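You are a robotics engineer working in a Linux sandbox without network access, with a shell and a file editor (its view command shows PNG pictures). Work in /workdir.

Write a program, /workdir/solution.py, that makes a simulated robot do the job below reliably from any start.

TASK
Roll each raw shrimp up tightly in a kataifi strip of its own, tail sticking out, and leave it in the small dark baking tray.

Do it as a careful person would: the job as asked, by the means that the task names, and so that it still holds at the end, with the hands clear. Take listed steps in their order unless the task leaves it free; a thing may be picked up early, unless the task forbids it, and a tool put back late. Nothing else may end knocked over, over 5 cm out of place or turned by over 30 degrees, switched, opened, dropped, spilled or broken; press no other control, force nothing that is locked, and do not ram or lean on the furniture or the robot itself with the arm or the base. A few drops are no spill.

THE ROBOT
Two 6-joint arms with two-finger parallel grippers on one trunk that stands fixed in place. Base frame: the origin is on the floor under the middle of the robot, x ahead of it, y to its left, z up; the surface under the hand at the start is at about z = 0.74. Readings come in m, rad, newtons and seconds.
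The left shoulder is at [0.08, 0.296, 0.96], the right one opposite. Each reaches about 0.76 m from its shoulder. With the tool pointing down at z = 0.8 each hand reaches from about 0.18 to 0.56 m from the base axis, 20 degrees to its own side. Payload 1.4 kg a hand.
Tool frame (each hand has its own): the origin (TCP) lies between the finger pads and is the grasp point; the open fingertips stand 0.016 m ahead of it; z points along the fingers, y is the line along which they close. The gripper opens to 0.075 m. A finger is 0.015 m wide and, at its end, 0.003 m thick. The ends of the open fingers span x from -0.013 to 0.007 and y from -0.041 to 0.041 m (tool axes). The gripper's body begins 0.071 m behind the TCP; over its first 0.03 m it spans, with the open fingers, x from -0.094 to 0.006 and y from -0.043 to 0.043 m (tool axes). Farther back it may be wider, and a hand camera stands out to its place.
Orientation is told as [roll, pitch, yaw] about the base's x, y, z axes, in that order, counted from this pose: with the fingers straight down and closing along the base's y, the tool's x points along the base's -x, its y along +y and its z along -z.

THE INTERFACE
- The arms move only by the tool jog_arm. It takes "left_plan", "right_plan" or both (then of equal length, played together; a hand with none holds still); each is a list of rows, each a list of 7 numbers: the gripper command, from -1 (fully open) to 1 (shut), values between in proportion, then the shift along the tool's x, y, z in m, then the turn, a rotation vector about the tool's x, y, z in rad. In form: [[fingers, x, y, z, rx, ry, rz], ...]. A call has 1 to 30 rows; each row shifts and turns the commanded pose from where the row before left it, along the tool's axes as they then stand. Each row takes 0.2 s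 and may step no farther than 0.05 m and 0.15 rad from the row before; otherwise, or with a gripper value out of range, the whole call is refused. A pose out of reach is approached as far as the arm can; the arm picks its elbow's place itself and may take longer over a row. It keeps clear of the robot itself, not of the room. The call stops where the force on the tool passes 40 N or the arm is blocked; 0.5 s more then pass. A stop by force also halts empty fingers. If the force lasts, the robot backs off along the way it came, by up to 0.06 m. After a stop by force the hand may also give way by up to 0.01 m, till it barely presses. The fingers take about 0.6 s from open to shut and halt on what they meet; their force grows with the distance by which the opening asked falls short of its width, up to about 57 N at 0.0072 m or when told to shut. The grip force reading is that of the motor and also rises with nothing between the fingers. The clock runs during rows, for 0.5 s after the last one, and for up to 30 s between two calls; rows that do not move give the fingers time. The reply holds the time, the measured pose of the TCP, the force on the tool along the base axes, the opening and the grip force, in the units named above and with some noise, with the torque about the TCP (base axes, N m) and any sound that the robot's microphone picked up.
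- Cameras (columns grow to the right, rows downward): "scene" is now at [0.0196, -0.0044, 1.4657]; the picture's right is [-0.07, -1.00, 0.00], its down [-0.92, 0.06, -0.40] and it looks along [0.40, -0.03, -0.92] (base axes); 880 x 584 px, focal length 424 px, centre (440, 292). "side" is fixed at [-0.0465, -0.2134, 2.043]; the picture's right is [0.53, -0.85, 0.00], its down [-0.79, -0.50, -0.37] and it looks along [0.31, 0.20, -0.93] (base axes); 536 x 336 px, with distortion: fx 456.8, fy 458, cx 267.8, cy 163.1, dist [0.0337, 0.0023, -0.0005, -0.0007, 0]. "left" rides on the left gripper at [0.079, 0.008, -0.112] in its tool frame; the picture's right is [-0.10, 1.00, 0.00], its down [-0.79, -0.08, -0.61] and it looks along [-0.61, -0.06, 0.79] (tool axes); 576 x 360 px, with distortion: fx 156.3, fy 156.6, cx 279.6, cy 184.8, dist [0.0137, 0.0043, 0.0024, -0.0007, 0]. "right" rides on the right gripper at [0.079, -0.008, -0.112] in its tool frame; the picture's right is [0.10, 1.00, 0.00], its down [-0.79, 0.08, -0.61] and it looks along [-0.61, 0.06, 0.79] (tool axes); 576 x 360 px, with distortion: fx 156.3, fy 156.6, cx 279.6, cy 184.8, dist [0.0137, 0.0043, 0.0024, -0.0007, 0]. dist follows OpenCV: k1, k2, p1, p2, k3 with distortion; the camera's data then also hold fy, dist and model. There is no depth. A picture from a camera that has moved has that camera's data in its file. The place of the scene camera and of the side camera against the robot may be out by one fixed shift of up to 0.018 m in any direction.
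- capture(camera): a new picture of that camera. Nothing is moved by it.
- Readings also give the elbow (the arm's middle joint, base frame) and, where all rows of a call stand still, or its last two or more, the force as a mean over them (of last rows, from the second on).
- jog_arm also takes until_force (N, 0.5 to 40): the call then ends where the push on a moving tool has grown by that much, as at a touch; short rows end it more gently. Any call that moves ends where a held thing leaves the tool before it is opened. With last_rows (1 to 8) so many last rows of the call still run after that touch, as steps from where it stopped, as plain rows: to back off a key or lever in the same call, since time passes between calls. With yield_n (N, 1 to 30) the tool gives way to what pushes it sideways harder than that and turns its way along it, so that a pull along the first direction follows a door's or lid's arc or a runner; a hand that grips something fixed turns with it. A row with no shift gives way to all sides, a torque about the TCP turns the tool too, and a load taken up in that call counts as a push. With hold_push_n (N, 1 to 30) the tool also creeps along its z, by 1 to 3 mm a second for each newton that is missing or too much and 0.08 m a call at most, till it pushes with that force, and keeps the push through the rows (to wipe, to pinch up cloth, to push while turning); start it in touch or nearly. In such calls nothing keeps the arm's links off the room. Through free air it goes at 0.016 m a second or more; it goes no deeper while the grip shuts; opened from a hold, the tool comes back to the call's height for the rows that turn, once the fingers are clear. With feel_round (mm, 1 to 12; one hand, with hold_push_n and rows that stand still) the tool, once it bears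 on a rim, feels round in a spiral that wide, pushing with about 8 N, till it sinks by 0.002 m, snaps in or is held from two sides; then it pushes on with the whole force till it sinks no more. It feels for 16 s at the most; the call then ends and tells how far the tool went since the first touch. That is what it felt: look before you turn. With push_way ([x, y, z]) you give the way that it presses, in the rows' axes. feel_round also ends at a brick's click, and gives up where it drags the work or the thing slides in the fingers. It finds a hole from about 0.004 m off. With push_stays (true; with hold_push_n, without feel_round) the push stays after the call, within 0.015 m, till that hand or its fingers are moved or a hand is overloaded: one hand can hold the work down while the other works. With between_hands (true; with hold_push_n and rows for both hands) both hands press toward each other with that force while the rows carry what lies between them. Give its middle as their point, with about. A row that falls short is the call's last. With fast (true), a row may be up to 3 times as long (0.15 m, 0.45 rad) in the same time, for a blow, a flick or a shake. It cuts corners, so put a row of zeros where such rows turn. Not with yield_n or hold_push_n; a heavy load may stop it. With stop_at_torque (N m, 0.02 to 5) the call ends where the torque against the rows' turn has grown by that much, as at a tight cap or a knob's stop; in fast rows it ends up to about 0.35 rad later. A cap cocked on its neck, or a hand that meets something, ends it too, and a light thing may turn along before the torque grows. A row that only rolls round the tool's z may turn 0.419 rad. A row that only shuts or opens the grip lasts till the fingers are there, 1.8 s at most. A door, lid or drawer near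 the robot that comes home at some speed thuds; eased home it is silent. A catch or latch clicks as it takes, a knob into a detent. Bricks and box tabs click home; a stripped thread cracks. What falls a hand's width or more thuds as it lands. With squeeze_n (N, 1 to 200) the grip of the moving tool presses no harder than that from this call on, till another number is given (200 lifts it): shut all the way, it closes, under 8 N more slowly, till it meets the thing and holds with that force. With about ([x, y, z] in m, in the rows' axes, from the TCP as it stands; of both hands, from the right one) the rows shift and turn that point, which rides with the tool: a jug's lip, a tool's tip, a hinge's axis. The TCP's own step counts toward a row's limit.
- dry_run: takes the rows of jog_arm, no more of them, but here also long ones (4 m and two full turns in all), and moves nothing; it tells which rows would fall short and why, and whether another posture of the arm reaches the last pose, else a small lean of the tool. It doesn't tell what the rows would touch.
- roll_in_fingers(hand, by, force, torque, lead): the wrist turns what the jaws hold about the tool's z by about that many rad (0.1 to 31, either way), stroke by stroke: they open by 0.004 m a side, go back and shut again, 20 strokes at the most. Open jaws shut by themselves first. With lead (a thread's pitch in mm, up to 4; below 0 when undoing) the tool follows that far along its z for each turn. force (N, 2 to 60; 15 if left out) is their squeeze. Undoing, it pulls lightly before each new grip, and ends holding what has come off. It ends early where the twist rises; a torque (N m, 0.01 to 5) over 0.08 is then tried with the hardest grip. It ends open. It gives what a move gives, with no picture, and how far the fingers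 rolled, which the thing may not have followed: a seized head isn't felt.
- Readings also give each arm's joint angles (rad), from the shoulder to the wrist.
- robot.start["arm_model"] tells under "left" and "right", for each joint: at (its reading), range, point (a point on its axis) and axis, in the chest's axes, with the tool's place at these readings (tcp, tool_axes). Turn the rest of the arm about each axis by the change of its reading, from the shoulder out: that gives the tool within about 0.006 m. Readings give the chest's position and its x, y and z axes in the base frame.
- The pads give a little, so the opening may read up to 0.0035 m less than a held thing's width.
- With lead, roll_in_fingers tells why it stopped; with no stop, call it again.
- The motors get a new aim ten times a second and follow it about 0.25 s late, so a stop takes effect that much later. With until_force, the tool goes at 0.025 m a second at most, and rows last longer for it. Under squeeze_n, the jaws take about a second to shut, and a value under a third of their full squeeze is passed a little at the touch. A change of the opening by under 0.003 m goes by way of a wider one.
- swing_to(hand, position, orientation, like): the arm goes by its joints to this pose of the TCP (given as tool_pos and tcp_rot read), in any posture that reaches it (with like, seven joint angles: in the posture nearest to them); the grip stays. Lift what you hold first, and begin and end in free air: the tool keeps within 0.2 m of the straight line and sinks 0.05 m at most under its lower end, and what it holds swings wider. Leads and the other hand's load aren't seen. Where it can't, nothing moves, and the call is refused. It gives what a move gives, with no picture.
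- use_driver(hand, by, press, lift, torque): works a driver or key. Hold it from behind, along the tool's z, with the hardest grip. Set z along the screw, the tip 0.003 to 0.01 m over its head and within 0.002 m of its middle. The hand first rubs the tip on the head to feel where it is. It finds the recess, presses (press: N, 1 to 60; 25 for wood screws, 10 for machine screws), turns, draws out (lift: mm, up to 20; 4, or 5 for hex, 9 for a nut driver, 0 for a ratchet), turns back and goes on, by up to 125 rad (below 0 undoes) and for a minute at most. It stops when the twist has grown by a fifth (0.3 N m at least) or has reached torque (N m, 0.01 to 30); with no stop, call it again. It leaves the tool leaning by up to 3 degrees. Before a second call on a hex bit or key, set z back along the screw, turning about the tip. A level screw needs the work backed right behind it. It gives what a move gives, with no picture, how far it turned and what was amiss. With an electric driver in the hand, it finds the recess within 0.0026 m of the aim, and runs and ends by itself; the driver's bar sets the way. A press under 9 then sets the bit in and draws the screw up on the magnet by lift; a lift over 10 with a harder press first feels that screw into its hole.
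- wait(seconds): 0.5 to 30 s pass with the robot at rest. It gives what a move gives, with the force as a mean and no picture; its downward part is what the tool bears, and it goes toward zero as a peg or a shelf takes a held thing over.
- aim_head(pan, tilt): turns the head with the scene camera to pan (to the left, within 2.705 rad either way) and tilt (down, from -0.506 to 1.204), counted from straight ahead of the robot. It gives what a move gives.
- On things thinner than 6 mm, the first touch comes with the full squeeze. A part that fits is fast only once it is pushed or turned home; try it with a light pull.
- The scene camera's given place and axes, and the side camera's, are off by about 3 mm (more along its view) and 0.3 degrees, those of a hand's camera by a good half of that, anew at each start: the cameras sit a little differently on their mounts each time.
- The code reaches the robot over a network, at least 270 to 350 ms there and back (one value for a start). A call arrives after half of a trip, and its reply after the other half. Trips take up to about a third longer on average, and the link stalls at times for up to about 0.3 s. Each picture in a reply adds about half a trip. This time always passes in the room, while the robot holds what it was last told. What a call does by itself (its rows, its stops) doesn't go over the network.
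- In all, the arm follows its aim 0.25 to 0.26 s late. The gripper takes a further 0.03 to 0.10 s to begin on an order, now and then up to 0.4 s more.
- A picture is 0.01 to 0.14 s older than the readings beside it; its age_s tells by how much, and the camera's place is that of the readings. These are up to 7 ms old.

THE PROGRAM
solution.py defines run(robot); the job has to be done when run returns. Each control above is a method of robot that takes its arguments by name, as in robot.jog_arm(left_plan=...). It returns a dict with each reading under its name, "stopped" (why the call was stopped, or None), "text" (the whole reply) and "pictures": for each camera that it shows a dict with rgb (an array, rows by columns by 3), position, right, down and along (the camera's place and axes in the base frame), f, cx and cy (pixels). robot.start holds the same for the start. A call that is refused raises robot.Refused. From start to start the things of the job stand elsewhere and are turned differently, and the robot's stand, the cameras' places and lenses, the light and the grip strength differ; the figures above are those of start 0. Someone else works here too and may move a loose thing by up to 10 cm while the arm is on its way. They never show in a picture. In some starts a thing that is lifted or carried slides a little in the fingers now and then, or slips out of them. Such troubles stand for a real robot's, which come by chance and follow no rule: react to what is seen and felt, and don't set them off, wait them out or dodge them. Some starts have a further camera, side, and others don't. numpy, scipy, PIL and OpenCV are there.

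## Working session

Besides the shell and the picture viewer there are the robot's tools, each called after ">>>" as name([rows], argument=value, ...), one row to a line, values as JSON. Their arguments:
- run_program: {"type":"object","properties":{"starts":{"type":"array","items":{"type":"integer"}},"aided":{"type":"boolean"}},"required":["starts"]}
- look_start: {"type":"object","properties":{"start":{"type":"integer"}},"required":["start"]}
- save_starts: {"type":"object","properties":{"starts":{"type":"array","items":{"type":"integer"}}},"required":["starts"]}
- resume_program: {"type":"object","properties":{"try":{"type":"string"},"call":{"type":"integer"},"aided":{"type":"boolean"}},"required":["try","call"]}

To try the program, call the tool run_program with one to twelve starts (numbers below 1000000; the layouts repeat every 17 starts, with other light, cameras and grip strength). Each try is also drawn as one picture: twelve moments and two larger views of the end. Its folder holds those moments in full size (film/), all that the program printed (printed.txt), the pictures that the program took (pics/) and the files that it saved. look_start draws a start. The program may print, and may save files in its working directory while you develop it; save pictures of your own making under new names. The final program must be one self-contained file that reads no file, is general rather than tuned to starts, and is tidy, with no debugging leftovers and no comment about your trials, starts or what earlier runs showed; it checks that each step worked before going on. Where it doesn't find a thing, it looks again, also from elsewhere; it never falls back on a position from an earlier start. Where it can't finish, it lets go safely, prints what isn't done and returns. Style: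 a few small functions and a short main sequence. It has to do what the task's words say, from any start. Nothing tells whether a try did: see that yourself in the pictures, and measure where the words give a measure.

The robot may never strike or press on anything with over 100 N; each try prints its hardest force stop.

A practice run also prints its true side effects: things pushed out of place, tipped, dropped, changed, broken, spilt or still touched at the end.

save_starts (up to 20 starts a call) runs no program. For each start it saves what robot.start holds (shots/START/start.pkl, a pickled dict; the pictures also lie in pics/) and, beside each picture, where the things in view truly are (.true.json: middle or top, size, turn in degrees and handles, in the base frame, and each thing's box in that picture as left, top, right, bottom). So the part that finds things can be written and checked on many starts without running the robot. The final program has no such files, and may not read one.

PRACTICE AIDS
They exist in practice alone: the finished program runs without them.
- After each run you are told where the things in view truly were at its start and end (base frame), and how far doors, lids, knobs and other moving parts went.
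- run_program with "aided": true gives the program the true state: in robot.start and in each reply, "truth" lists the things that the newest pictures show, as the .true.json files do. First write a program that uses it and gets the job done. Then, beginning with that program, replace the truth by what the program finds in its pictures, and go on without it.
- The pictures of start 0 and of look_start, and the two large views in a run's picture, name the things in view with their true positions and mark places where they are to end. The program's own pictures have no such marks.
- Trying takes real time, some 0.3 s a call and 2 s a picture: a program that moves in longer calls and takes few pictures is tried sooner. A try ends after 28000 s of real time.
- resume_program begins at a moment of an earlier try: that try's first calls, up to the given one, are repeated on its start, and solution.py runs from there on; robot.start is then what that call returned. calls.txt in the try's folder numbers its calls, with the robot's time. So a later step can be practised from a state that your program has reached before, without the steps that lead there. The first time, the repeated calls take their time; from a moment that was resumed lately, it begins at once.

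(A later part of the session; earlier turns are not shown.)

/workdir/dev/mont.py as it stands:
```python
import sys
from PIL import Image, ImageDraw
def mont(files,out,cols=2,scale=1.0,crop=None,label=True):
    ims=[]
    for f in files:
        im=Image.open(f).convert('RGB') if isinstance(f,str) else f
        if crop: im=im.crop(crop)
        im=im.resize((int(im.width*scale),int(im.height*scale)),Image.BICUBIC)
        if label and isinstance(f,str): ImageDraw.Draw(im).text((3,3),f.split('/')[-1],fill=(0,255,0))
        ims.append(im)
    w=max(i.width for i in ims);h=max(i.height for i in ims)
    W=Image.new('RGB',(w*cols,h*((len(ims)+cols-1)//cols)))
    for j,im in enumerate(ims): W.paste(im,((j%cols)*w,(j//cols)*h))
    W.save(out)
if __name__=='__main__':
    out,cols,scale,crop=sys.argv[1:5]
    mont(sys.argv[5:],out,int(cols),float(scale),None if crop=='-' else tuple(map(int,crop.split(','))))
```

>>> run_program(starts=[2,7,10,13,15], aided=true)

```text
start 2: the program ran to its end; ended at 98 s after 54 calls; force stops 1, the hardest at 40 N; side effects: none; picture: runs/013_start2/film.png
truly, at the start (base frame, m): small dark baking tray top [0.49, -0.385, 0.744], turned -90.0 degrees; buttered kataifi strip middle [0.463, -0.051, 0.763], its own corners [[0.349, -0.026, 0.761], [0.347, -0.066, 0.761], [0.577, -0.074, 0.763], [0.579, -0.038, 0.763]], 100% lying open; buttered kataifi strip middle [0.457, -0.181, 0.763], its own corners [[0.342, -0.156, 0.761], [0.342, -0.194, 0.761], [0.569, -0.205, 0.763], [0.573, -0.166, 0.763]], 100% lying open; straightened raw shrimp middle [0.664, 0.167, 0.75], turned -136.0 degrees; straightened raw shrimp middle [0.418, 0.185, 0.755], turned 17.0 degrees; blue shrimp dish middle [0.434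, 0.151, 0.746], turned -98.0 degrees; pastry board middle [0.491, -0.117, 0.751], turned -93.0 degrees; small dark baking tray middle [0.49, -0.385, 0.747], turned -90.0 degrees
truly, at the end (base frame, m): small dark baking tray top [0.49, -0.385, 0.744], turned -90.0 degrees; buttered kataifi strip middle [0.463, -0.051, 0.763], its own corners [[0.349, -0.026, 0.761], [0.347, -0.066, 0.761], [0.577, -0.074, 0.763], [0.579, -0.038, 0.763]], 100% lying open; buttered kataifi strip middle [0.457, -0.181, 0.763], its own corners [[0.342, -0.156, 0.761], [0.342, -0.194, 0.761], [0.569, -0.205, 0.763], [0.573, -0.166, 0.763]], 100% lying open; straightened raw shrimp middle [0.664, 0.167, 0.75], turned -136.0 degrees; straightened raw shrimp middle [0.418, 0.185, 0.755], turned 17.0 degrees; blue shrimp dish middle [0.434, 0.151, 0.746], turned -98.0 degrees; small dark baking tray middle [0.49, -0.385, 0.747], turned -90.0 degrees; pastry board middle [0.491, -0.117, 0.751], turned -93.0 degrees

start 7: the program ran to its end; ended at 97 s after 54 calls; force stops 0; side effects: none; picture: runs/013_start7/film.png
truly, at the start (base frame, m): small dark baking tray top [0.49, -0.385, 0.744], turned -90.0 degrees; buttered kataifi strip middle [0.439, -0.016, 0.763], its own corners [[0.325, 0.013, 0.761], [0.322, -0.027, 0.761], [0.552, -0.042, 0.763], [0.555, -0.006, 0.763]], 100% lying open; buttered kataifi strip middle [0.428, -0.145, 0.763], its own corners [[0.314, -0.117, 0.761], [0.314, -0.154, 0.761], [0.54, -0.172, 0.763], [0.545, -0.134, 0.763]], 100% lying open; straightened raw shrimp middle [0.498, 0.246, 0.756], turned -158.0 degrees; straightened raw shrimp middle [0.368, 0.177, 0.75], turned 135.0 degrees; pastry board middle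 [0.464, -0.083, 0.751], turned -95.0 degrees; blue shrimp dish middle [0.529, 0.192, 0.746], turned -85.0 degrees; small dark baking tray middle [0.49, -0.385, 0.747], turned -90.0 degrees
truly, at the end (base frame, m): small dark baking tray top [0.49, -0.385, 0.744], turned -90.0 degrees; buttered kataifi strip middle [0.439, -0.016, 0.763], its own corners [[0.325, 0.013, 0.761], [0.322, -0.027, 0.761], [0.552, -0.042, 0.763], [0.555, -0.006, 0.763]], 100% lying open; buttered kataifi strip middle [0.428, -0.145, 0.763], its own corners [[0.314, -0.117, 0.761], [0.314, -0.154, 0.761], [0.54, -0.172, 0.763], [0.545, -0.134, 0.763]], 100% lying open; straightened raw shrimp middle [0.498, 0.246, 0.756], turned -158.0 degrees; straightened raw shrimp middle [0.368, 0.177, 0.75], turned 135.0 degrees; small dark baking tray middle [0.49, -0.385, 0.747], turned -90.0 degrees; blue shrimp dish middle [0.529, 0.192, 0.746], turned -85.0 degrees; pastry board middle [0.464, -0.083, 0.751], turned -95.0 degrees

start 10: the program ran to its end; ended at 110 s after 60 calls; force stops 0; side effects: none; picture: runs/013_start10/film.png
truly, at the start (base frame, m): small dark baking tray top [0.39, -0.335, 0.744], turned -90.0 degrees; buttered kataifi strip middle [0.318, 0.009, 0.763], its own corners [[0.201, 0.02, 0.761], [0.204, -0.02, 0.761], [0.434, -0.001, 0.763], [0.432, 0.035, 0.763]], 100% lying open; buttered kataifi strip middle [0.326, -0.121, 0.763], its own corners [[0.21, -0.11, 0.761], [0.214, -0.147, 0.761], [0.441, -0.132, 0.763], [0.441, -0.093, 0.763]], 100% lying open; straightened raw shrimp middle [0.255, 0.18, 0.75], turned -62.0 degrees; straightened raw shrimp middle [0.569, 0.24, 0.75], turned -107.0 degrees; blue shrimp dish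 middle [0.39, 0.22, 0.746], turned -90.0 degrees; pastry board middle [0.353, -0.054, 0.751], turned -86.0 degrees; small dark baking tray middle [0.39, -0.335, 0.747], turned -90.0 degrees; recipe leaflet middle [0.617, -0.04, 0.873], turned -91.0 degrees
truly, at the end (base frame, m): small dark baking tray top [0.39, -0.335, 0.744], turned -90.0 degrees; buttered kataifi strip middle [0.318, 0.009, 0.763], its own corners [[0.201, 0.02, 0.761], [0.204, -0.02, 0.761], [0.434, -0.001, 0.763], [0.432, 0.035, 0.763]], 100% lying open; buttered kataifi strip middle [0.326, -0.121, 0.763], its own corners [[0.21, -0.11, 0.761], [0.214, -0.147, 0.761], [0.441, -0.132, 0.763], [0.441, -0.093, 0.763]], 100% lying open; straightened raw shrimp middle [0.255, 0.18, 0.75], turned -62.0 degrees; straightened raw shrimp middle [0.569, 0.24, 0.75], turned -107.0 degrees; small dark baking tray middle [0.39, -0.335, 0.747], turned -90.0 degrees; blue shrimp dish middle [0.39, 0.22, 0.746], turned -90.0 degrees; pastry board middle [0.353, -0.054, 0.751], turned -86.0 degrees

start 13: the program ran to its end; ended at 111 s after 60 calls; force stops 0; side effects: none; picture: runs/013_start13/film.png
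truly, at the start (base frame, m): small dark baking tray top [0.39, -0.185, 0.744], turned -90.0 degrees; buttered kataifi strip middle [0.36, 0.178, 0.763], its own corners [[0.245, 0.201, 0.761], [0.244, 0.161, 0.761], [0.475, 0.157, 0.763], [0.476, 0.192, 0.763]], 100% lying open; buttered kataifi strip middle [0.355, 0.048, 0.763], its own corners [[0.24, 0.071, 0.761], [0.241, 0.034, 0.761], [0.468, 0.025, 0.763], [0.472, 0.064, 0.763]], 100% lying open; straightened raw shrimp middle [0.335, 0.368, 0.756], turned -42.0 degrees; straightened raw shrimp middle [0.426, 0.38, 0.755], turned -85.0 degrees; pastry board middle [0.388, 0.112, 0.751], turned -92.0 degrees; blue shrimp dish middle [0.392, 0.376, 0.746], turned -81.0 degrees; small dark baking tray middle [0.39, -0.185, 0.747], turned -90.0 degrees; recipe leaflet middle [0.65, 0.107, 0.873], turned -88.0 degrees
truly, at the end (base frame, m): small dark baking tray top [0.39, -0.185, 0.744], turned -90.0 degrees; buttered kataifi strip middle [0.36, 0.178, 0.763], its own corners [[0.245, 0.201, 0.761], [0.244, 0.161, 0.761], [0.475, 0.157, 0.763], [0.476, 0.192, 0.763]], 100% lying open; buttered kataifi strip middle [0.355, 0.048, 0.763], its own corners [[0.24, 0.071, 0.761], [0.241, 0.034, 0.761], [0.468, 0.025, 0.763], [0.472, 0.064, 0.763]], 100% lying open; straightened raw shrimp middle [0.335, 0.368, 0.756], turned -42.0 degrees; straightened raw shrimp middle [0.426, 0.38, 0.755], turned -85.0 degrees; blue shrimp dish middle [0.392, 0.376, 0.746], turned -81.0 degrees; small dark baking tray middle [0.39, -0.185, 0.747], turned -90.0 degrees; pastry board middle [0.388, 0.112, 0.751], turned -92.0 degrees; sealed dough carton middle [0.65, -0.278, 0.765], turned -94.0 degrees

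start 15: the program ran to its end; ended at 115 s after 60 calls; force stops 1, the hardest at 40 N; side effects: none; picture: runs/013_start15/film.png
truly, at the start (base frame, m): small dark baking tray top [0.49, -0.285, 0.744], turned -90.0 degrees; buttered kataifi strip middle [0.424, 0.05, 0.763], its own corners [[0.308, 0.066, 0.761], [0.309, 0.026, 0.761], [0.54, 0.036, 0.763], [0.539, 0.072, 0.763]], 100% lying open; buttered kataifi strip middle [0.427, -0.08, 0.763], its own corners [[0.311, -0.064, 0.761], [0.314, -0.101, 0.761], [0.541, -0.095, 0.763], [0.543, -0.056, 0.763]], 100% lying open; straightened raw shrimp middle [0.409, 0.26, 0.755], turned 48.0 degrees; straightened raw shrimp middle [0.615, 0.235, 0.75], turned 66.0 degrees; pastry board middle [0.457, -0.014, 0.751], turned -88.0 degrees; blue shrimp dish middle [0.437, 0.282, 0.746], turned -107.0 degrees; small dark baking tray middle [0.49, -0.285, 0.747], turned -90.0 degrees; recipe leaflet middle [0.759, 0.0, 0.873], turned -90.0 degrees
truly, at the end (base frame, m): small dark baking tray top [0.49, -0.285, 0.744], turned -90.0 degrees; buttered kataifi strip middle [0.424, 0.05, 0.763], its own corners [[0.308, 0.066, 0.761], [0.309, 0.026, 0.761], [0.54, 0.036, 0.763], [0.539, 0.072, 0.763]], 100% lying open; buttered kataifi strip middle [0.427, -0.08, 0.763], its own corners [[0.311, -0.064, 0.761], [0.314, -0.101, 0.761], [0.541, -0.095, 0.763], [0.543, -0.056, 0.763]], 100% lying open; straightened raw shrimp middle [0.459, 0.28, 0.755], turned 51.0 degrees; straightened raw shrimp middle [0.615, 0.235, 0.75], turned 66.0 degrees; blue shrimp dish middle [0.437, 0.282, 0.746], turned -107.0 degrees; small dark baking tray middle [0.49, -0.285, 0.747], turned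 -90.0 degrees; pastry board middle [0.457, -0.014, 0.751], turned -88.0 degrees
```

```bash
cd /workdir; cat runs/013_start13/log.txt | sed -E 's/ +/ /g' | cut -c1-130; grep -h -E "STOP|skip" runs/013*/log.txt | cut -c1-200
```

```text
left high e [-0.2 0.1 -0.2 0.2 0.4 0.6] d [-0.7 -2.2 -0. ] later [-0.2 0.3 -0.4 0.2 0.4 0.5] [-1.9 -1.8 -0.1]
left tilt0 e [ 0.1 -0. -0.6 0.7 0.3 0.5] d [-0.6 -0.1 -2.2] later [ 0.2 0.2 -0.6 0.7 0.4 0.3] [-0.9 -0.1 -1.5]
left tilt-35 e [ 0.4 0.6 -0.2 0.2 -0.5 -0.2] d [1.9 2.8 2.8] later [ 0.3 0.8 -0.5 0.1 -0.5 -0.3] [0.1 3.3 2.1]
left tilt20 e [ 0.1 -0.5 0.4 -1.2 0.1 -0.1] d [-3.3 1.3 0.2] later [ 0. -0.3 0.2 -1. 0.2 -0.1] [-4.1 0.9 0.4]
left tilt-35 e [-0.2 0.2 0.2 0.1 -0.5 -0.4] d [ 1.8 -0.9 2.4] later [-0.5 0.5 -0.1 0.1 -0.6 -0.6] [ 0.3 -1.3 2.4]
left tilt-10 e [ 0. -0.4 0.2 -0.2 0.3 -0.1] d [-0.8 -0.5 -1.5] later [-0. -0.2 0.2 -0.3 0.3 -0.2] [-1.4 -0.9 -0.6]
left tilt20 e [ 0.3 -0.2 0.1 -0.2 0.1 0.4] d [ 0.4 1.3 -0.5] later [ 0.2 -0.1 -0.1 -0.2 0.2 0.3] [-0.7 0.8 -0.4]
left far e [ 0. 0.3 -0.5 1. 0. -0.1] d [ 1.9 -0.4 0.4] later [ 0.1 0.5 -0.7 0.9 0.1 -0.1] [1. 0.1 0.8]
left near e [-0. -0.3 -0.4 0.7 -0.5 -0.2] d [-0.4 2.2 -1. ] later [-0.3 -0.2 -0.5 0.8 -0.6 -0.5] [-1.3 1.7 -1. ]
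left up e [-0.1 -0.2 0.8 -1.4 0.5 -0. ] d [-2.8 -0.7 1.9] later [-0. -0.1 0.6 -1.4 0.5 -0.2] [-3.5 -0.4 1.7]
left shrimp0 e [ 0.3 -0.3 0.5 0.2 0.2 -0.1] d [3.1 1.4 0.3] later [ 0.3 -0.3 0.5 0.1 0.3 -0.1] [2.8 0.8 0.4]
left shrimp0 e [ 0.1 0.2 -0.4 0.5 0.2 -0.1] d [-0.1 -0.2 -0.5] later [ 0.1 0.3 -0.5 0.4 0.2 -0.1] [-0.8 -0.4 -0.6]
left shrimp0 e [-0.4 -0.4 0.2 -0. 0.2 0.6] d [ 1.5 -3. -1.7] later [-0.4 -0.2 -0. -0.1 0.2 0.5] [-0.1 -3. -1.5]
left shrimp0 e [-0.1 0.1 -0.7 0.9 0.2 0.6] d [-0. -1.6 -2.1] later [-0.2 0.3 -0.8 0.9 0.2 0.4] [-0.2 -2.2 -1.4]
right high e [-0.1 -0.2 -0.1 0.1 0.4 0.1] d [-1.7 1.2 -1.9] later [ 0.1 -0.4 0.1 -0.1 0.4 0.3] [-0.5 0.3 -2.3]
right tilt0 e [-0.1 -0.1 -0.5 0.7 0.3 -0. ] d [-1.2 1. -2.6] later [ 0. -0.3 -0.1 0.5 0.3 0.1] [ 0.3 1.1 -2.5]
right tilt-35 e [-0.1 -0.1 0.2 0.2 -0.6 -0.3] d [1.6 0.9 1.5] later [ 0. -0. 0.2 0.2 -0.5 -0.3] [2.2 0.6 1.8]
right tilt20 e [ 0.2 -0.1 1. -1.2 0.6 -0.1] d [-0.5 -0.2 3.9] later [ 0.3 -0.5 1.5 -1.4 0.5 0.1] [ 0.5 -0.6 2.9]
right tilt-35 e [-0.1 0.2 -0.4 0.5 -0.2 -0.3] d [-0.8 -0.2 0.2] later [ 0. 0.1 -0.3 0.4 -0.2 -0.2] [-0. -1. -0.1]
right tilt-10 e [ 0.1 0. 0.4 -0.7 0.4 -0.1] d [-1. 0.2 1.4] later [ 0.2 -0.1 0.5 -0.8 0.4 0. ] [-0.1 -0.8 1. ]
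right tilt20 e [ 0. -0.2 0.8 -0.5 0. -0.1] d [1. 0.6 1.4] later [ 0.2 -0.8 1.5 -1. -0. -0. ] [ 2. -0.2 0.5]
right far e [-0.1 0.3 -0.9 1.5 -0.4 0.1] d [ 2.1 0.7 -1. ] later [ 0.1 0.1 -0.7 1.2 -0.3 0.2] [ 2.9 -0.4 -1.6]
right near e [-0.2 -0.1 -0.2 0.3 -0.5 -0.5] d [-0.5 -0.8 -0.7] later [-0. 0. -0.3 0.3 -0.4 -0.4] [ 0.1 -1.4 -0.3]
right up e [ 0.1 -0.6 1.2 -1.8 0.7 0. ] d [-3.4 -2.7 0.9] later [ 0.3 -0.8 1.5 -2. 0.7 0.1] [-2.4 -3.3 0.3]
right tray e [ 0.1 0.3 -0.7 0.7 0.3 0.4] d [-0.7 -0.1 -1.3] later [ 0.2 0.1 -0.4 0.5 0.2 0.5] [ 0.3 -0.4 -1. ]
right tray e [-0.1 -0.3 0.4 0. 0.2 -0. ] d [ 1. 1.9 -0.5] later [-0.1 -0.4 0.6 -0.2 0.2 0. ] [ 1.2 1.8 -0.5]
STOP left stopped in row 1 (left hand): the force on the tool passed its limit at 40 N (the readings are from after the stop); the commanded pose is now the measured one []
skip tilt20 [ 0.42   -0.052   0.81   -1.6232  0.3491  0.2618]
skip tilt20 [ 0.42   -0.052   0.81   -1.6232  0.3491  0.2618]
skip up [ 0.42   -0.052   0.87   -1.6232  0.      0.    ]
STOP left stopped in row 29 (left hand): the force on the tool passed its limit at 40 N (the readings are from after the stop); the commanded pose is now the measured one []
skip tilt20 [ 0.42   -0.018   0.81   -1.6581  0.3491  0.2618]
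skip tilt20 [ 0.42   -0.018   0.81   -1.6581  0.3491  0.2618]
skip up [ 0.42   -0.018   0.87   -1.6581  0.      0.    ]
```

```bash
cd /workdir; for n in 2 15; do grep -B2 -A2 STOP runs/013_start$n/log.txt | sed -E 's/ +/ /g' | cut -c1-110; done; grep -n -i -E "stop|force" runs/013_start2/calls.txt runs/013_start15/calls.txt | head; python3 dev/mont.py v/a.png 2 0.8 - $(ls runs/013_start2/film/*.png | sed -n '5,6p') $(ls runs/013_start15/film/*.png | sed -n '6,7p'); ls runs/013_start{2,15}/film | tr '\n' ' '; sed -n '18,28p' runs/013_start2/calls.txt | cut -c1-80;
```

```text
left near e [-0.4 0.2 -0.2 0.3 -0.8 -0.6] d [-1.2 -1. 2.2] later [-0.6 0. 0.3 -0.2 -0.9 -0.8] [-2.2 -2.8 2.7]
skip up [ 0.42 -0.052 0.87 -1.6232 0. 0. ]
STOP left stopped in row 29 (left hand): the force on the tool passed its limit at 40 N (the readings are from
left shrimp30 e [0. 0. 0. 0. 0. 0.] d [-89.5 -1. -98.8] later [-0. 0.7 -1.3 0.7 -0. 0.1] [-90.2 -1.2 -98.3]
left shrimp30 e [-0. -1.1 1.5 -0.5 -0.3 0.3] d [ 2.2 0.5 -2.8] later [-0.1 -0.4 0.1 0.3 -0.3 0.4] [ 0.6 0.5 -3
left shrimp15 e [-0.1 -0.1 -1.2 0.2 -0.3 0. ] d [-4.2 -0.1 -7.1] later [-0. -0.7 0.4 -0.6 -0.4 0.1] [-2.4 0.8 
left shrimp10 e [-0.1 1.3 -1.6 1.3 -0.5 0. ] d [3.2 0.9 4.9] later [-0. -0.6 2.5 -0.6 -0.6 0.1] [5.1 1.3 5.8]
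STOP left stopped in row 1 (left hand): the force on the tool passed its limit at 40 N (the readings are from 
right high e [-0. -0.1 -0.2 0.2 -0.2 0.5] d [ 0.2 -0.6 -1.5] later [ 0.1 0. -0.3 0.1 -0.2 0.7] [ 0.2 -2. -1.3]
right tilt0 e [-0. -0.2 -0.3 0.6 -0.2 0.3] d [ 0.4 -0.4 -2.6] later [ 0.1 -0.2 -0.5 0.6 -0.1 0.5] [ 0.4 -1.7 -
runs/013_start15/film: 00_0s.png 01_7s.png 02_14s.png 03_27s.png 04_41s.png 05_52s.png 06_67s.png 07_72s.png 08_87s.png 09_101s.png 10_108s.png 11_115s.png  runs/013_start2/film: 00_0s.png 01_7s.png 02_12s.png 03_23s.png 04_28s.png 05_44s.png 06_51s.png 07_65s.png 08_70s.png 09_84s.png 10_91s.png 11_98s.png 18 28.8 s capture
19 35.7 s jog_arm
20 36.0 s capture
21 38.4 s jog_arm
22 38.8 s capture
23 40.5 s jog_arm
24 43.6 s jog_arm
25 43.9 s capture
26 45.6 s jog_arm
27 46.0 s capture
28 47.9 s jog_arm
```

View /workdir/v/a.png

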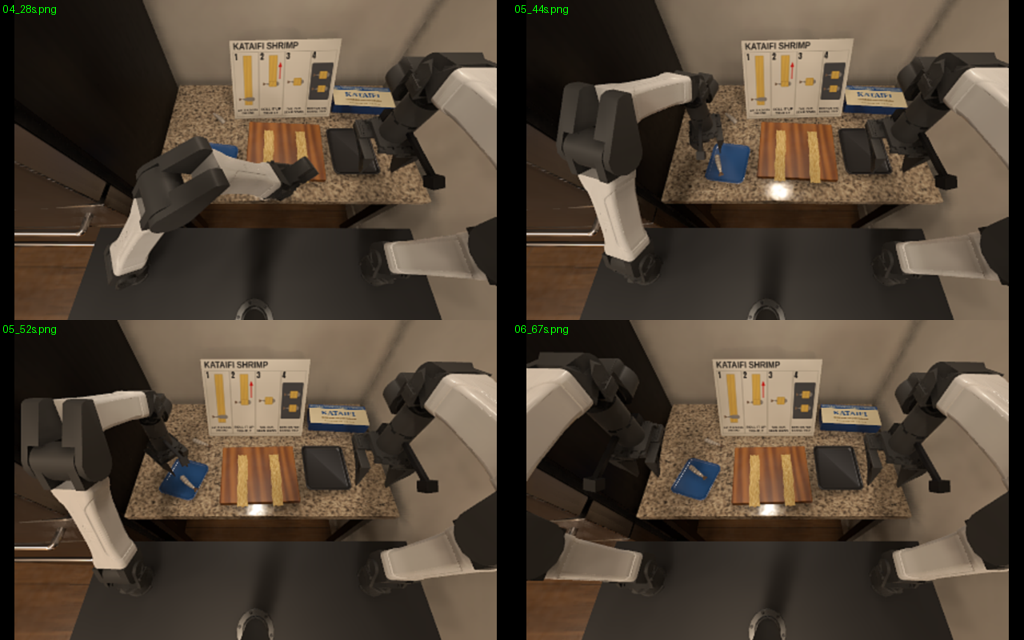

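```bash
cd /workdir; ls; ls dev dev/old runs; cat dev/p0_head.py dev/p1_arm.py dev/dbg.py dev/e11.py
```

```text
dev
pics
runs
shots
solution.py
start0
v
dev:
an1.py
an2.py
an3.py
an4.py
an5.py
cam.py
common.py
dbg.py
e11.py
fake.py
fit.py
lib0.py
mont.py
old
p0_head.py
p1_arm.py
reach.py
reach2.py
see.sh
tab.py

dev/old:
e1.py
e10.py
e2.py
e3.py
e4.py
e5.py
e6.py
e7.py
e8.py
e9.py

runs:
002_start4
003_start4
004_start1
005_start4
006_start12
007_start12
008_start12
009_start12
010_start0
010_start13
010_start15
011_start1
011_start13
011_start15
012_start0
012_start10
012_start13
012_start15
012_start2
012_start7
013_start10
013_start13
013_start15
013_start2
013_start7
"""Roll each shrimp up in its own kataifi strip and leave the rolls in the baking tray."""
import cv2
import numpy as np
from scipy import ndimage
from scipy.spatial.transform import Rotation

UP = np.array([0.0, 0.0, 1.0])
DOWN_POSE = np.diag([-1.0, 1.0, -1.0])
TIP = np.array([-0.003, 0.0, 0.016])       # middle of the fingertips in the tool frame
OPEN = 0.075
ROW_S = 0.2
LAG_S = np.array([0.07, 0.07, 0.07, 0.17, 0.17, 0.17])
STICTION = np.radians([0.08, 0.2, 0.15, 0.5, 0.5, 0.5])
rad = np.radians


def turn(vector):
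    return Rotation.from_rotvec(vector).as_matrix()


def turn_of(matrix):
    return Rotation.from_matrix(matrix).as_rotvec()


def unit(vector):
    return vector / np.linalg.norm(vector)


def heading(angle):
    return np.array([np.cos(angle), np.sin(angle), 0.0])


def squared_up(matrix):
    u, _, vt = np.linalg.svd(matrix)
    return u @ vt


def pose(point, yaw, tilt=0.0, lean=0.0):
    """Fingertip place and attitude: tilt leans the hand along its closing line, lean toward its camera."""
    return np.array([*point, yaw, tilt, lean], float)


def attitude(place):
    return Rotation.from_euler("ZXY", [place[3], -place[4], -place[5]]).as_matrix() @ DOWN_POSE


class Arm:
    """One arm, steered by where its fingertips truly are."""

    def __init__(self, robot, name):
        self.robot, self.name = robot, name
        self.side = 1 if name == "left" else -1
        model, chest = robot.start["arm_model"][name], np.array(robot.start["chest position"])
        self.used = np.linalg.norm(model["axis"], axis=1) > 0.5
        self.zero, self.limits, self.axes = (np.array(model[k])[self.used] for k in ("at", "range", "axis"))
        self.pivots = np.array(model["point"])[self.used] + chest
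        self.tool = np.array(model["tcp"]) + chest, squared_up(np.array(model["tool_axes"]).T)
        self.offset = np.zeros(6)          # true minus read joint angles
        self.sag = np.zeros(6)             # commanded minus reached joint angles
        self.opening = OPEN
        self.read(robot.start)
        self.restart()
        picture, (point, axes) = robot.start["pictures"][name], self.aim
        self.mount = axes.T @ (np.array(picture["position"]) - point), axes.T @ camera_axes(picture)

    def read(self, reply):
        self.joints = np.array(reply[self.name + "_joint angles"])[self.used]
        self.width = reply[self.name + "_width"]
        self.reply = reply

    def restart(self):
        """Go on from the measured pose, which a stop makes the commanded one."""
        axes = Rotation.from_euler("xyz", self.reply[self.name + "_tcp_rot"]).as_matrix() @ DOWN_POSE
        self.aim = np.array(self.reply[self.name + "_tool_pos"]), axes
        self.goal, self.going = self.joints, np.zeros(6)
        self.place = self.true_place()

    def forward(self, joints):
        """TCP, tool axes and Jacobian at these joint angles."""
        axes, shift, hinges = np.eye(3), np.zeros(3), []
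        for axis, pivot, angle in zip(self.axes, self.pivots, joints - self.zero):
            axis, pivot = unit(axes @ axis), axes @ pivot + shift
            step = turn(axis * angle)
            axes, shift = step @ axes, step @ (shift - pivot) + pivot
            hinges.append((axis, pivot))
        point = axes @ self.tool[0] + shift
        return point, axes @ self.tool[1], np.array([[*np.cross(a, point - p), *a] for a, p in hinges]).T

    def solve(self, place, seed):
        """Joint readings that bring the fingertips to this pose, and by how much they miss it."""
        want, weight, joints = attitude(place), np.repeat([1.0, 0.2], 3), seed
        for _ in range(40):
            point, axes, jacobian = self.forward(joints + self.offset)
            miss = weight * np.r_[place[:3] - want @ TIP - point, turn_of(want @ axes.T)]
            if np.linalg.norm(miss) < 2e-5:
                break
            jacobian = jacobian * weight[:, None]
            step = np.linalg.solve(jacobian.T @ jacobian + 1e-5 * np.eye(6), jacobian.T @ miss)
            step *= min(1.0, 0.3 / np.abs(step).max())
            joints = np.clip(joints + step, self.limits[:, 0] + 0.06, self.limits[:, 1] - 0.06)
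        return joints, np.linalg.norm(miss)

    def true_place(self, joints=None):
        joints = self.joints if joints is None else joints
        point, axes, _ = self.forward(joints + self.offset)
        yaw, tilt, lean = Rotation.from_matrix(axes @ DOWN_POSE).as_euler("ZXY")
        expected = joints[5] - joints[0]
        return pose(point + axes @ TIP, expected + (yaw - expected + np.pi) % (2 * np.pi) - np.pi, -tilt, -lean)

    def plan(self, places, openings, step, swing):
        """Joint goals and openings, one for each row, along straight legs through these poses."""
        goals, widths, last, width = [self.goal], [self.opening], self.place, self.opening
        for place, opening in zip(places, openings):
            leg = place - last
            count = int(np.ceil(max(np.linalg.norm(leg[:3]) / step, np.linalg.norm(leg[3:]) / swing, 1e-9)))
            for share in np.arange(1, count + 1) / count:
                goals.append(self.solve(last + share * leg, goals[-1])[0])
                widths.append(width + share * (opening - width) if opening and width else opening)
            last, width = place, opening
        return np.array(goals + goals[-1:]), widths + widths[-1:]

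    def rows(self, goals, widths):
        """Rows that lead each joint by its lag and its friction, so that the fingertips keep to the path."""
        speeds = np.gradient(np.vstack([goals[:1], goals, goals[-1:]]), ROW_S, axis=0)[1:-1]
        rows = []
        for goal, speed, width in zip(goals, speeds, widths):
            self.going = np.clip(self.going + speed * ROW_S / STICTION, -1, 1)
            point, axes, _ = self.forward(goal + LAG_S * speed + STICTION * self.going + self.sag)
            shift, swing = self.aim[1].T @ (point - self.aim[0]), turn_of(self.aim[1].T @ axes)
            parts = int(max(np.linalg.norm(shift) / 0.049, np.linalg.norm(swing) / 0.148)) + 1
            for part in range(parts):
                piece = turn(swing * part / parts).T @ shift / parts
                rows.append([1 - 2 * width / OPEN, *map(float, piece), *map(float, swing / parts)])
            self.aim = point, axes
        return rows

    def play(self, rows, **options):
        for first in range(0, len(rows), 30):
            self.read(self.robot.jog_arm(**{self.name + "_plan": rows[first:first + 30]}, **options))
            if self.reply["stopped"] or "short" in self.reply["text"]:
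                note("STOP", self.name, self.reply["stopped"], [l for l in self.reply["text"].split("\n") if "short" in l])
                self.restart()
                return False
        return True

    def move(self, *places, opening=None, step=0.03, swing=0.1, free=True):
        """Move through the poses; an opening of 0 keeps the grip shut. True if nothing stopped the move."""
        openings = np.broadcast_to(self.opening if opening is None else opening, len(places))
        goals, widths = self.plan(places, openings, step, swing)
        self.goal, self.place, self.opening = goals[-1], places[-1], float(openings[-1])
        if not self.play(self.rows(goals, [float(w) for w in widths])):
            return False
        if free:
            self.sag += 0.4 * np.clip(self.goal - self.joints, -0.02, 0.02)
        return True

    def grip(self, opening, force=200):
        """Set the opening; 0 shuts with this force. Returns the width reached."""
        self.opening = opening
        self.play([[1 - 2 * opening / OPEN] + [0.0] * 6] * 2, squeeze_n=force)
        return self.width

    def picture(self):
        """A new picture; its camera pose also tells where the joints have come to rest."""
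        picture = self.robot.capture(camera=self.name)["pictures"][self.name]
        axes = camera_axes(picture) @ self.mount[1].T
        point, before, jacobian = self.forward(self.joints)
        change = np.r_[picture["position"] - axes @ self.mount[0] - point, turn_of(axes @ before.T)]
        self.joints = self.joints + np.linalg.solve(jacobian.T @ jacobian + 1e-6 * np.eye(6), jacobian.T @ change)
        return picture


def camera_axes(picture):
    return squared_up(np.array([picture["right"], picture["down"], picture["along"]], float).T)

import pickle, builtins
np.set_printoptions(precision=4, suppress=True, linewidth=200)
_LOG=open('log.txt','w')
def note(*a): builtins.print(*a,file=_LOG); _LOG.flush()
def things(reply,name):
    t=reply['truth']; t=t['things'] if isinstance(t,dict) else t
    return [x for x in t if name in x['name'] and 'centre' in x]
class Spy:
    def __init__(s,r): s.r=r; s.start=r.start; s.Refused=r.Refused; s.truth=r.start.get('truth'); s.t=0
    def __getattr__(s,n):
        def f(**k):
            rep=getattr(s.r,n)(**k)
            if rep.get('truth') is not None: s.truth=rep['truth']
            s.t=rep.get('time_s',s.t); return rep
        return f
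def run(robot):
    try: main(Spy(robot))
    except Exception:
        import traceback; note(traceback.format_exc()); builtins.print('EXC')
def main(robot):
    L,R=Arm(robot,'left'),Arm(robot,'right'); data=[]
    home=lambda a: pose([0.28,a.side*0.30,0.99],0)
    R.move(home(R)); L.move(home(L)); robot.aim_head(pan=0.0,tilt=1.05); rep=robot.capture(camera='scene')
    data.append(('scene',None,rep['pictures']['scene'],rep['truth'],None))
    bd=things(rep,'board')[0]; bc=np.array(bd['centre']); by=rad(bd['yaw']+90); tray=np.array(things(rep,'tray')[0]['centre'])
    def shot(a,p,tag,**kw):
        if a.solve(p,a.goal)[1]>1e-3: note('skip',tag,p); return
        a.move(p,**kw); e=np.degrees(a.goal-a.joints); d=(a.true_place()-p)[:3]*1000; pic=a.picture()
        note(a.name,tag,'e',e.round(1),'d',d.round(1),'later',np.degrees(a.goal-a.joints).round(1),((a.true_place()-p)[:3]*1000).round(1))
        data.append((a.name,a.joints,pic,robot.truth,a.width)); pickle.dump(data,open('data.pkl','wb'))
    for a in (L,R):
        y=bc[1]+a.side*0.065; x=np.clip(bc[0]-0.03,0.34,0.42); yaw=by-a.side*np.pi/2
        shot(a,pose([x,y,0.88],yaw,0,rad(15)),'high')
        for ph,sw in ((0,.1),(-35,.1),(20,.1),(-35,.05),(-10,.05),(20,.05)):
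            shot(a,pose([x,y,0.81],yaw,a.side*rad(ph),rad(15)),f'tilt{ph}',swing=sw,opening=0.035)
        shot(a,pose([x+0.06,y,0.80],yaw,0,rad(25)),'far',opening=0.016)
        shot(a,pose([x-0.03,y,0.80],yaw,-a.side*rad(40),rad(5)),'near',opening=0.02)
        shot(a,pose([x,y,0.87],yaw,0,0),'up',opening=OPEN)
        if a is L:
            for s in things(rep,'raw'):
                c=np.array(s['centre']); yw=rad((s['yaw']+110)%180-110); az=np.arctan2(c[1]-0.3,c[0]-0.06)
                for h in (0.10,0.045):
                    p=pose(c+h*UP,yw)
                    for k in np.arange(0,50,5):
                        Rm=turn(np.cross(heading(az),UP)*rad(k))@attitude(pose(c,yw)); e=Rotation.from_matrix(Rm@DOWN_POSE).as_euler('ZXY'); p=pose(c+h*UP,e[0],-e[1],-e[2])
                        if a.solve(p,a.goal)[1]<1e-3: break
                    shot(a,p,f'shrimp{k}',opening=0.05)
                a.move(a.place+np.r_[0.06*UP,0,0,0])
        else:
            for dx in (-0.04,0.04): shot(a,pose([tray[0]+dx,tray[1],0.82],np.pi/2,0,0),'tray')
        a.move(home(a))
```

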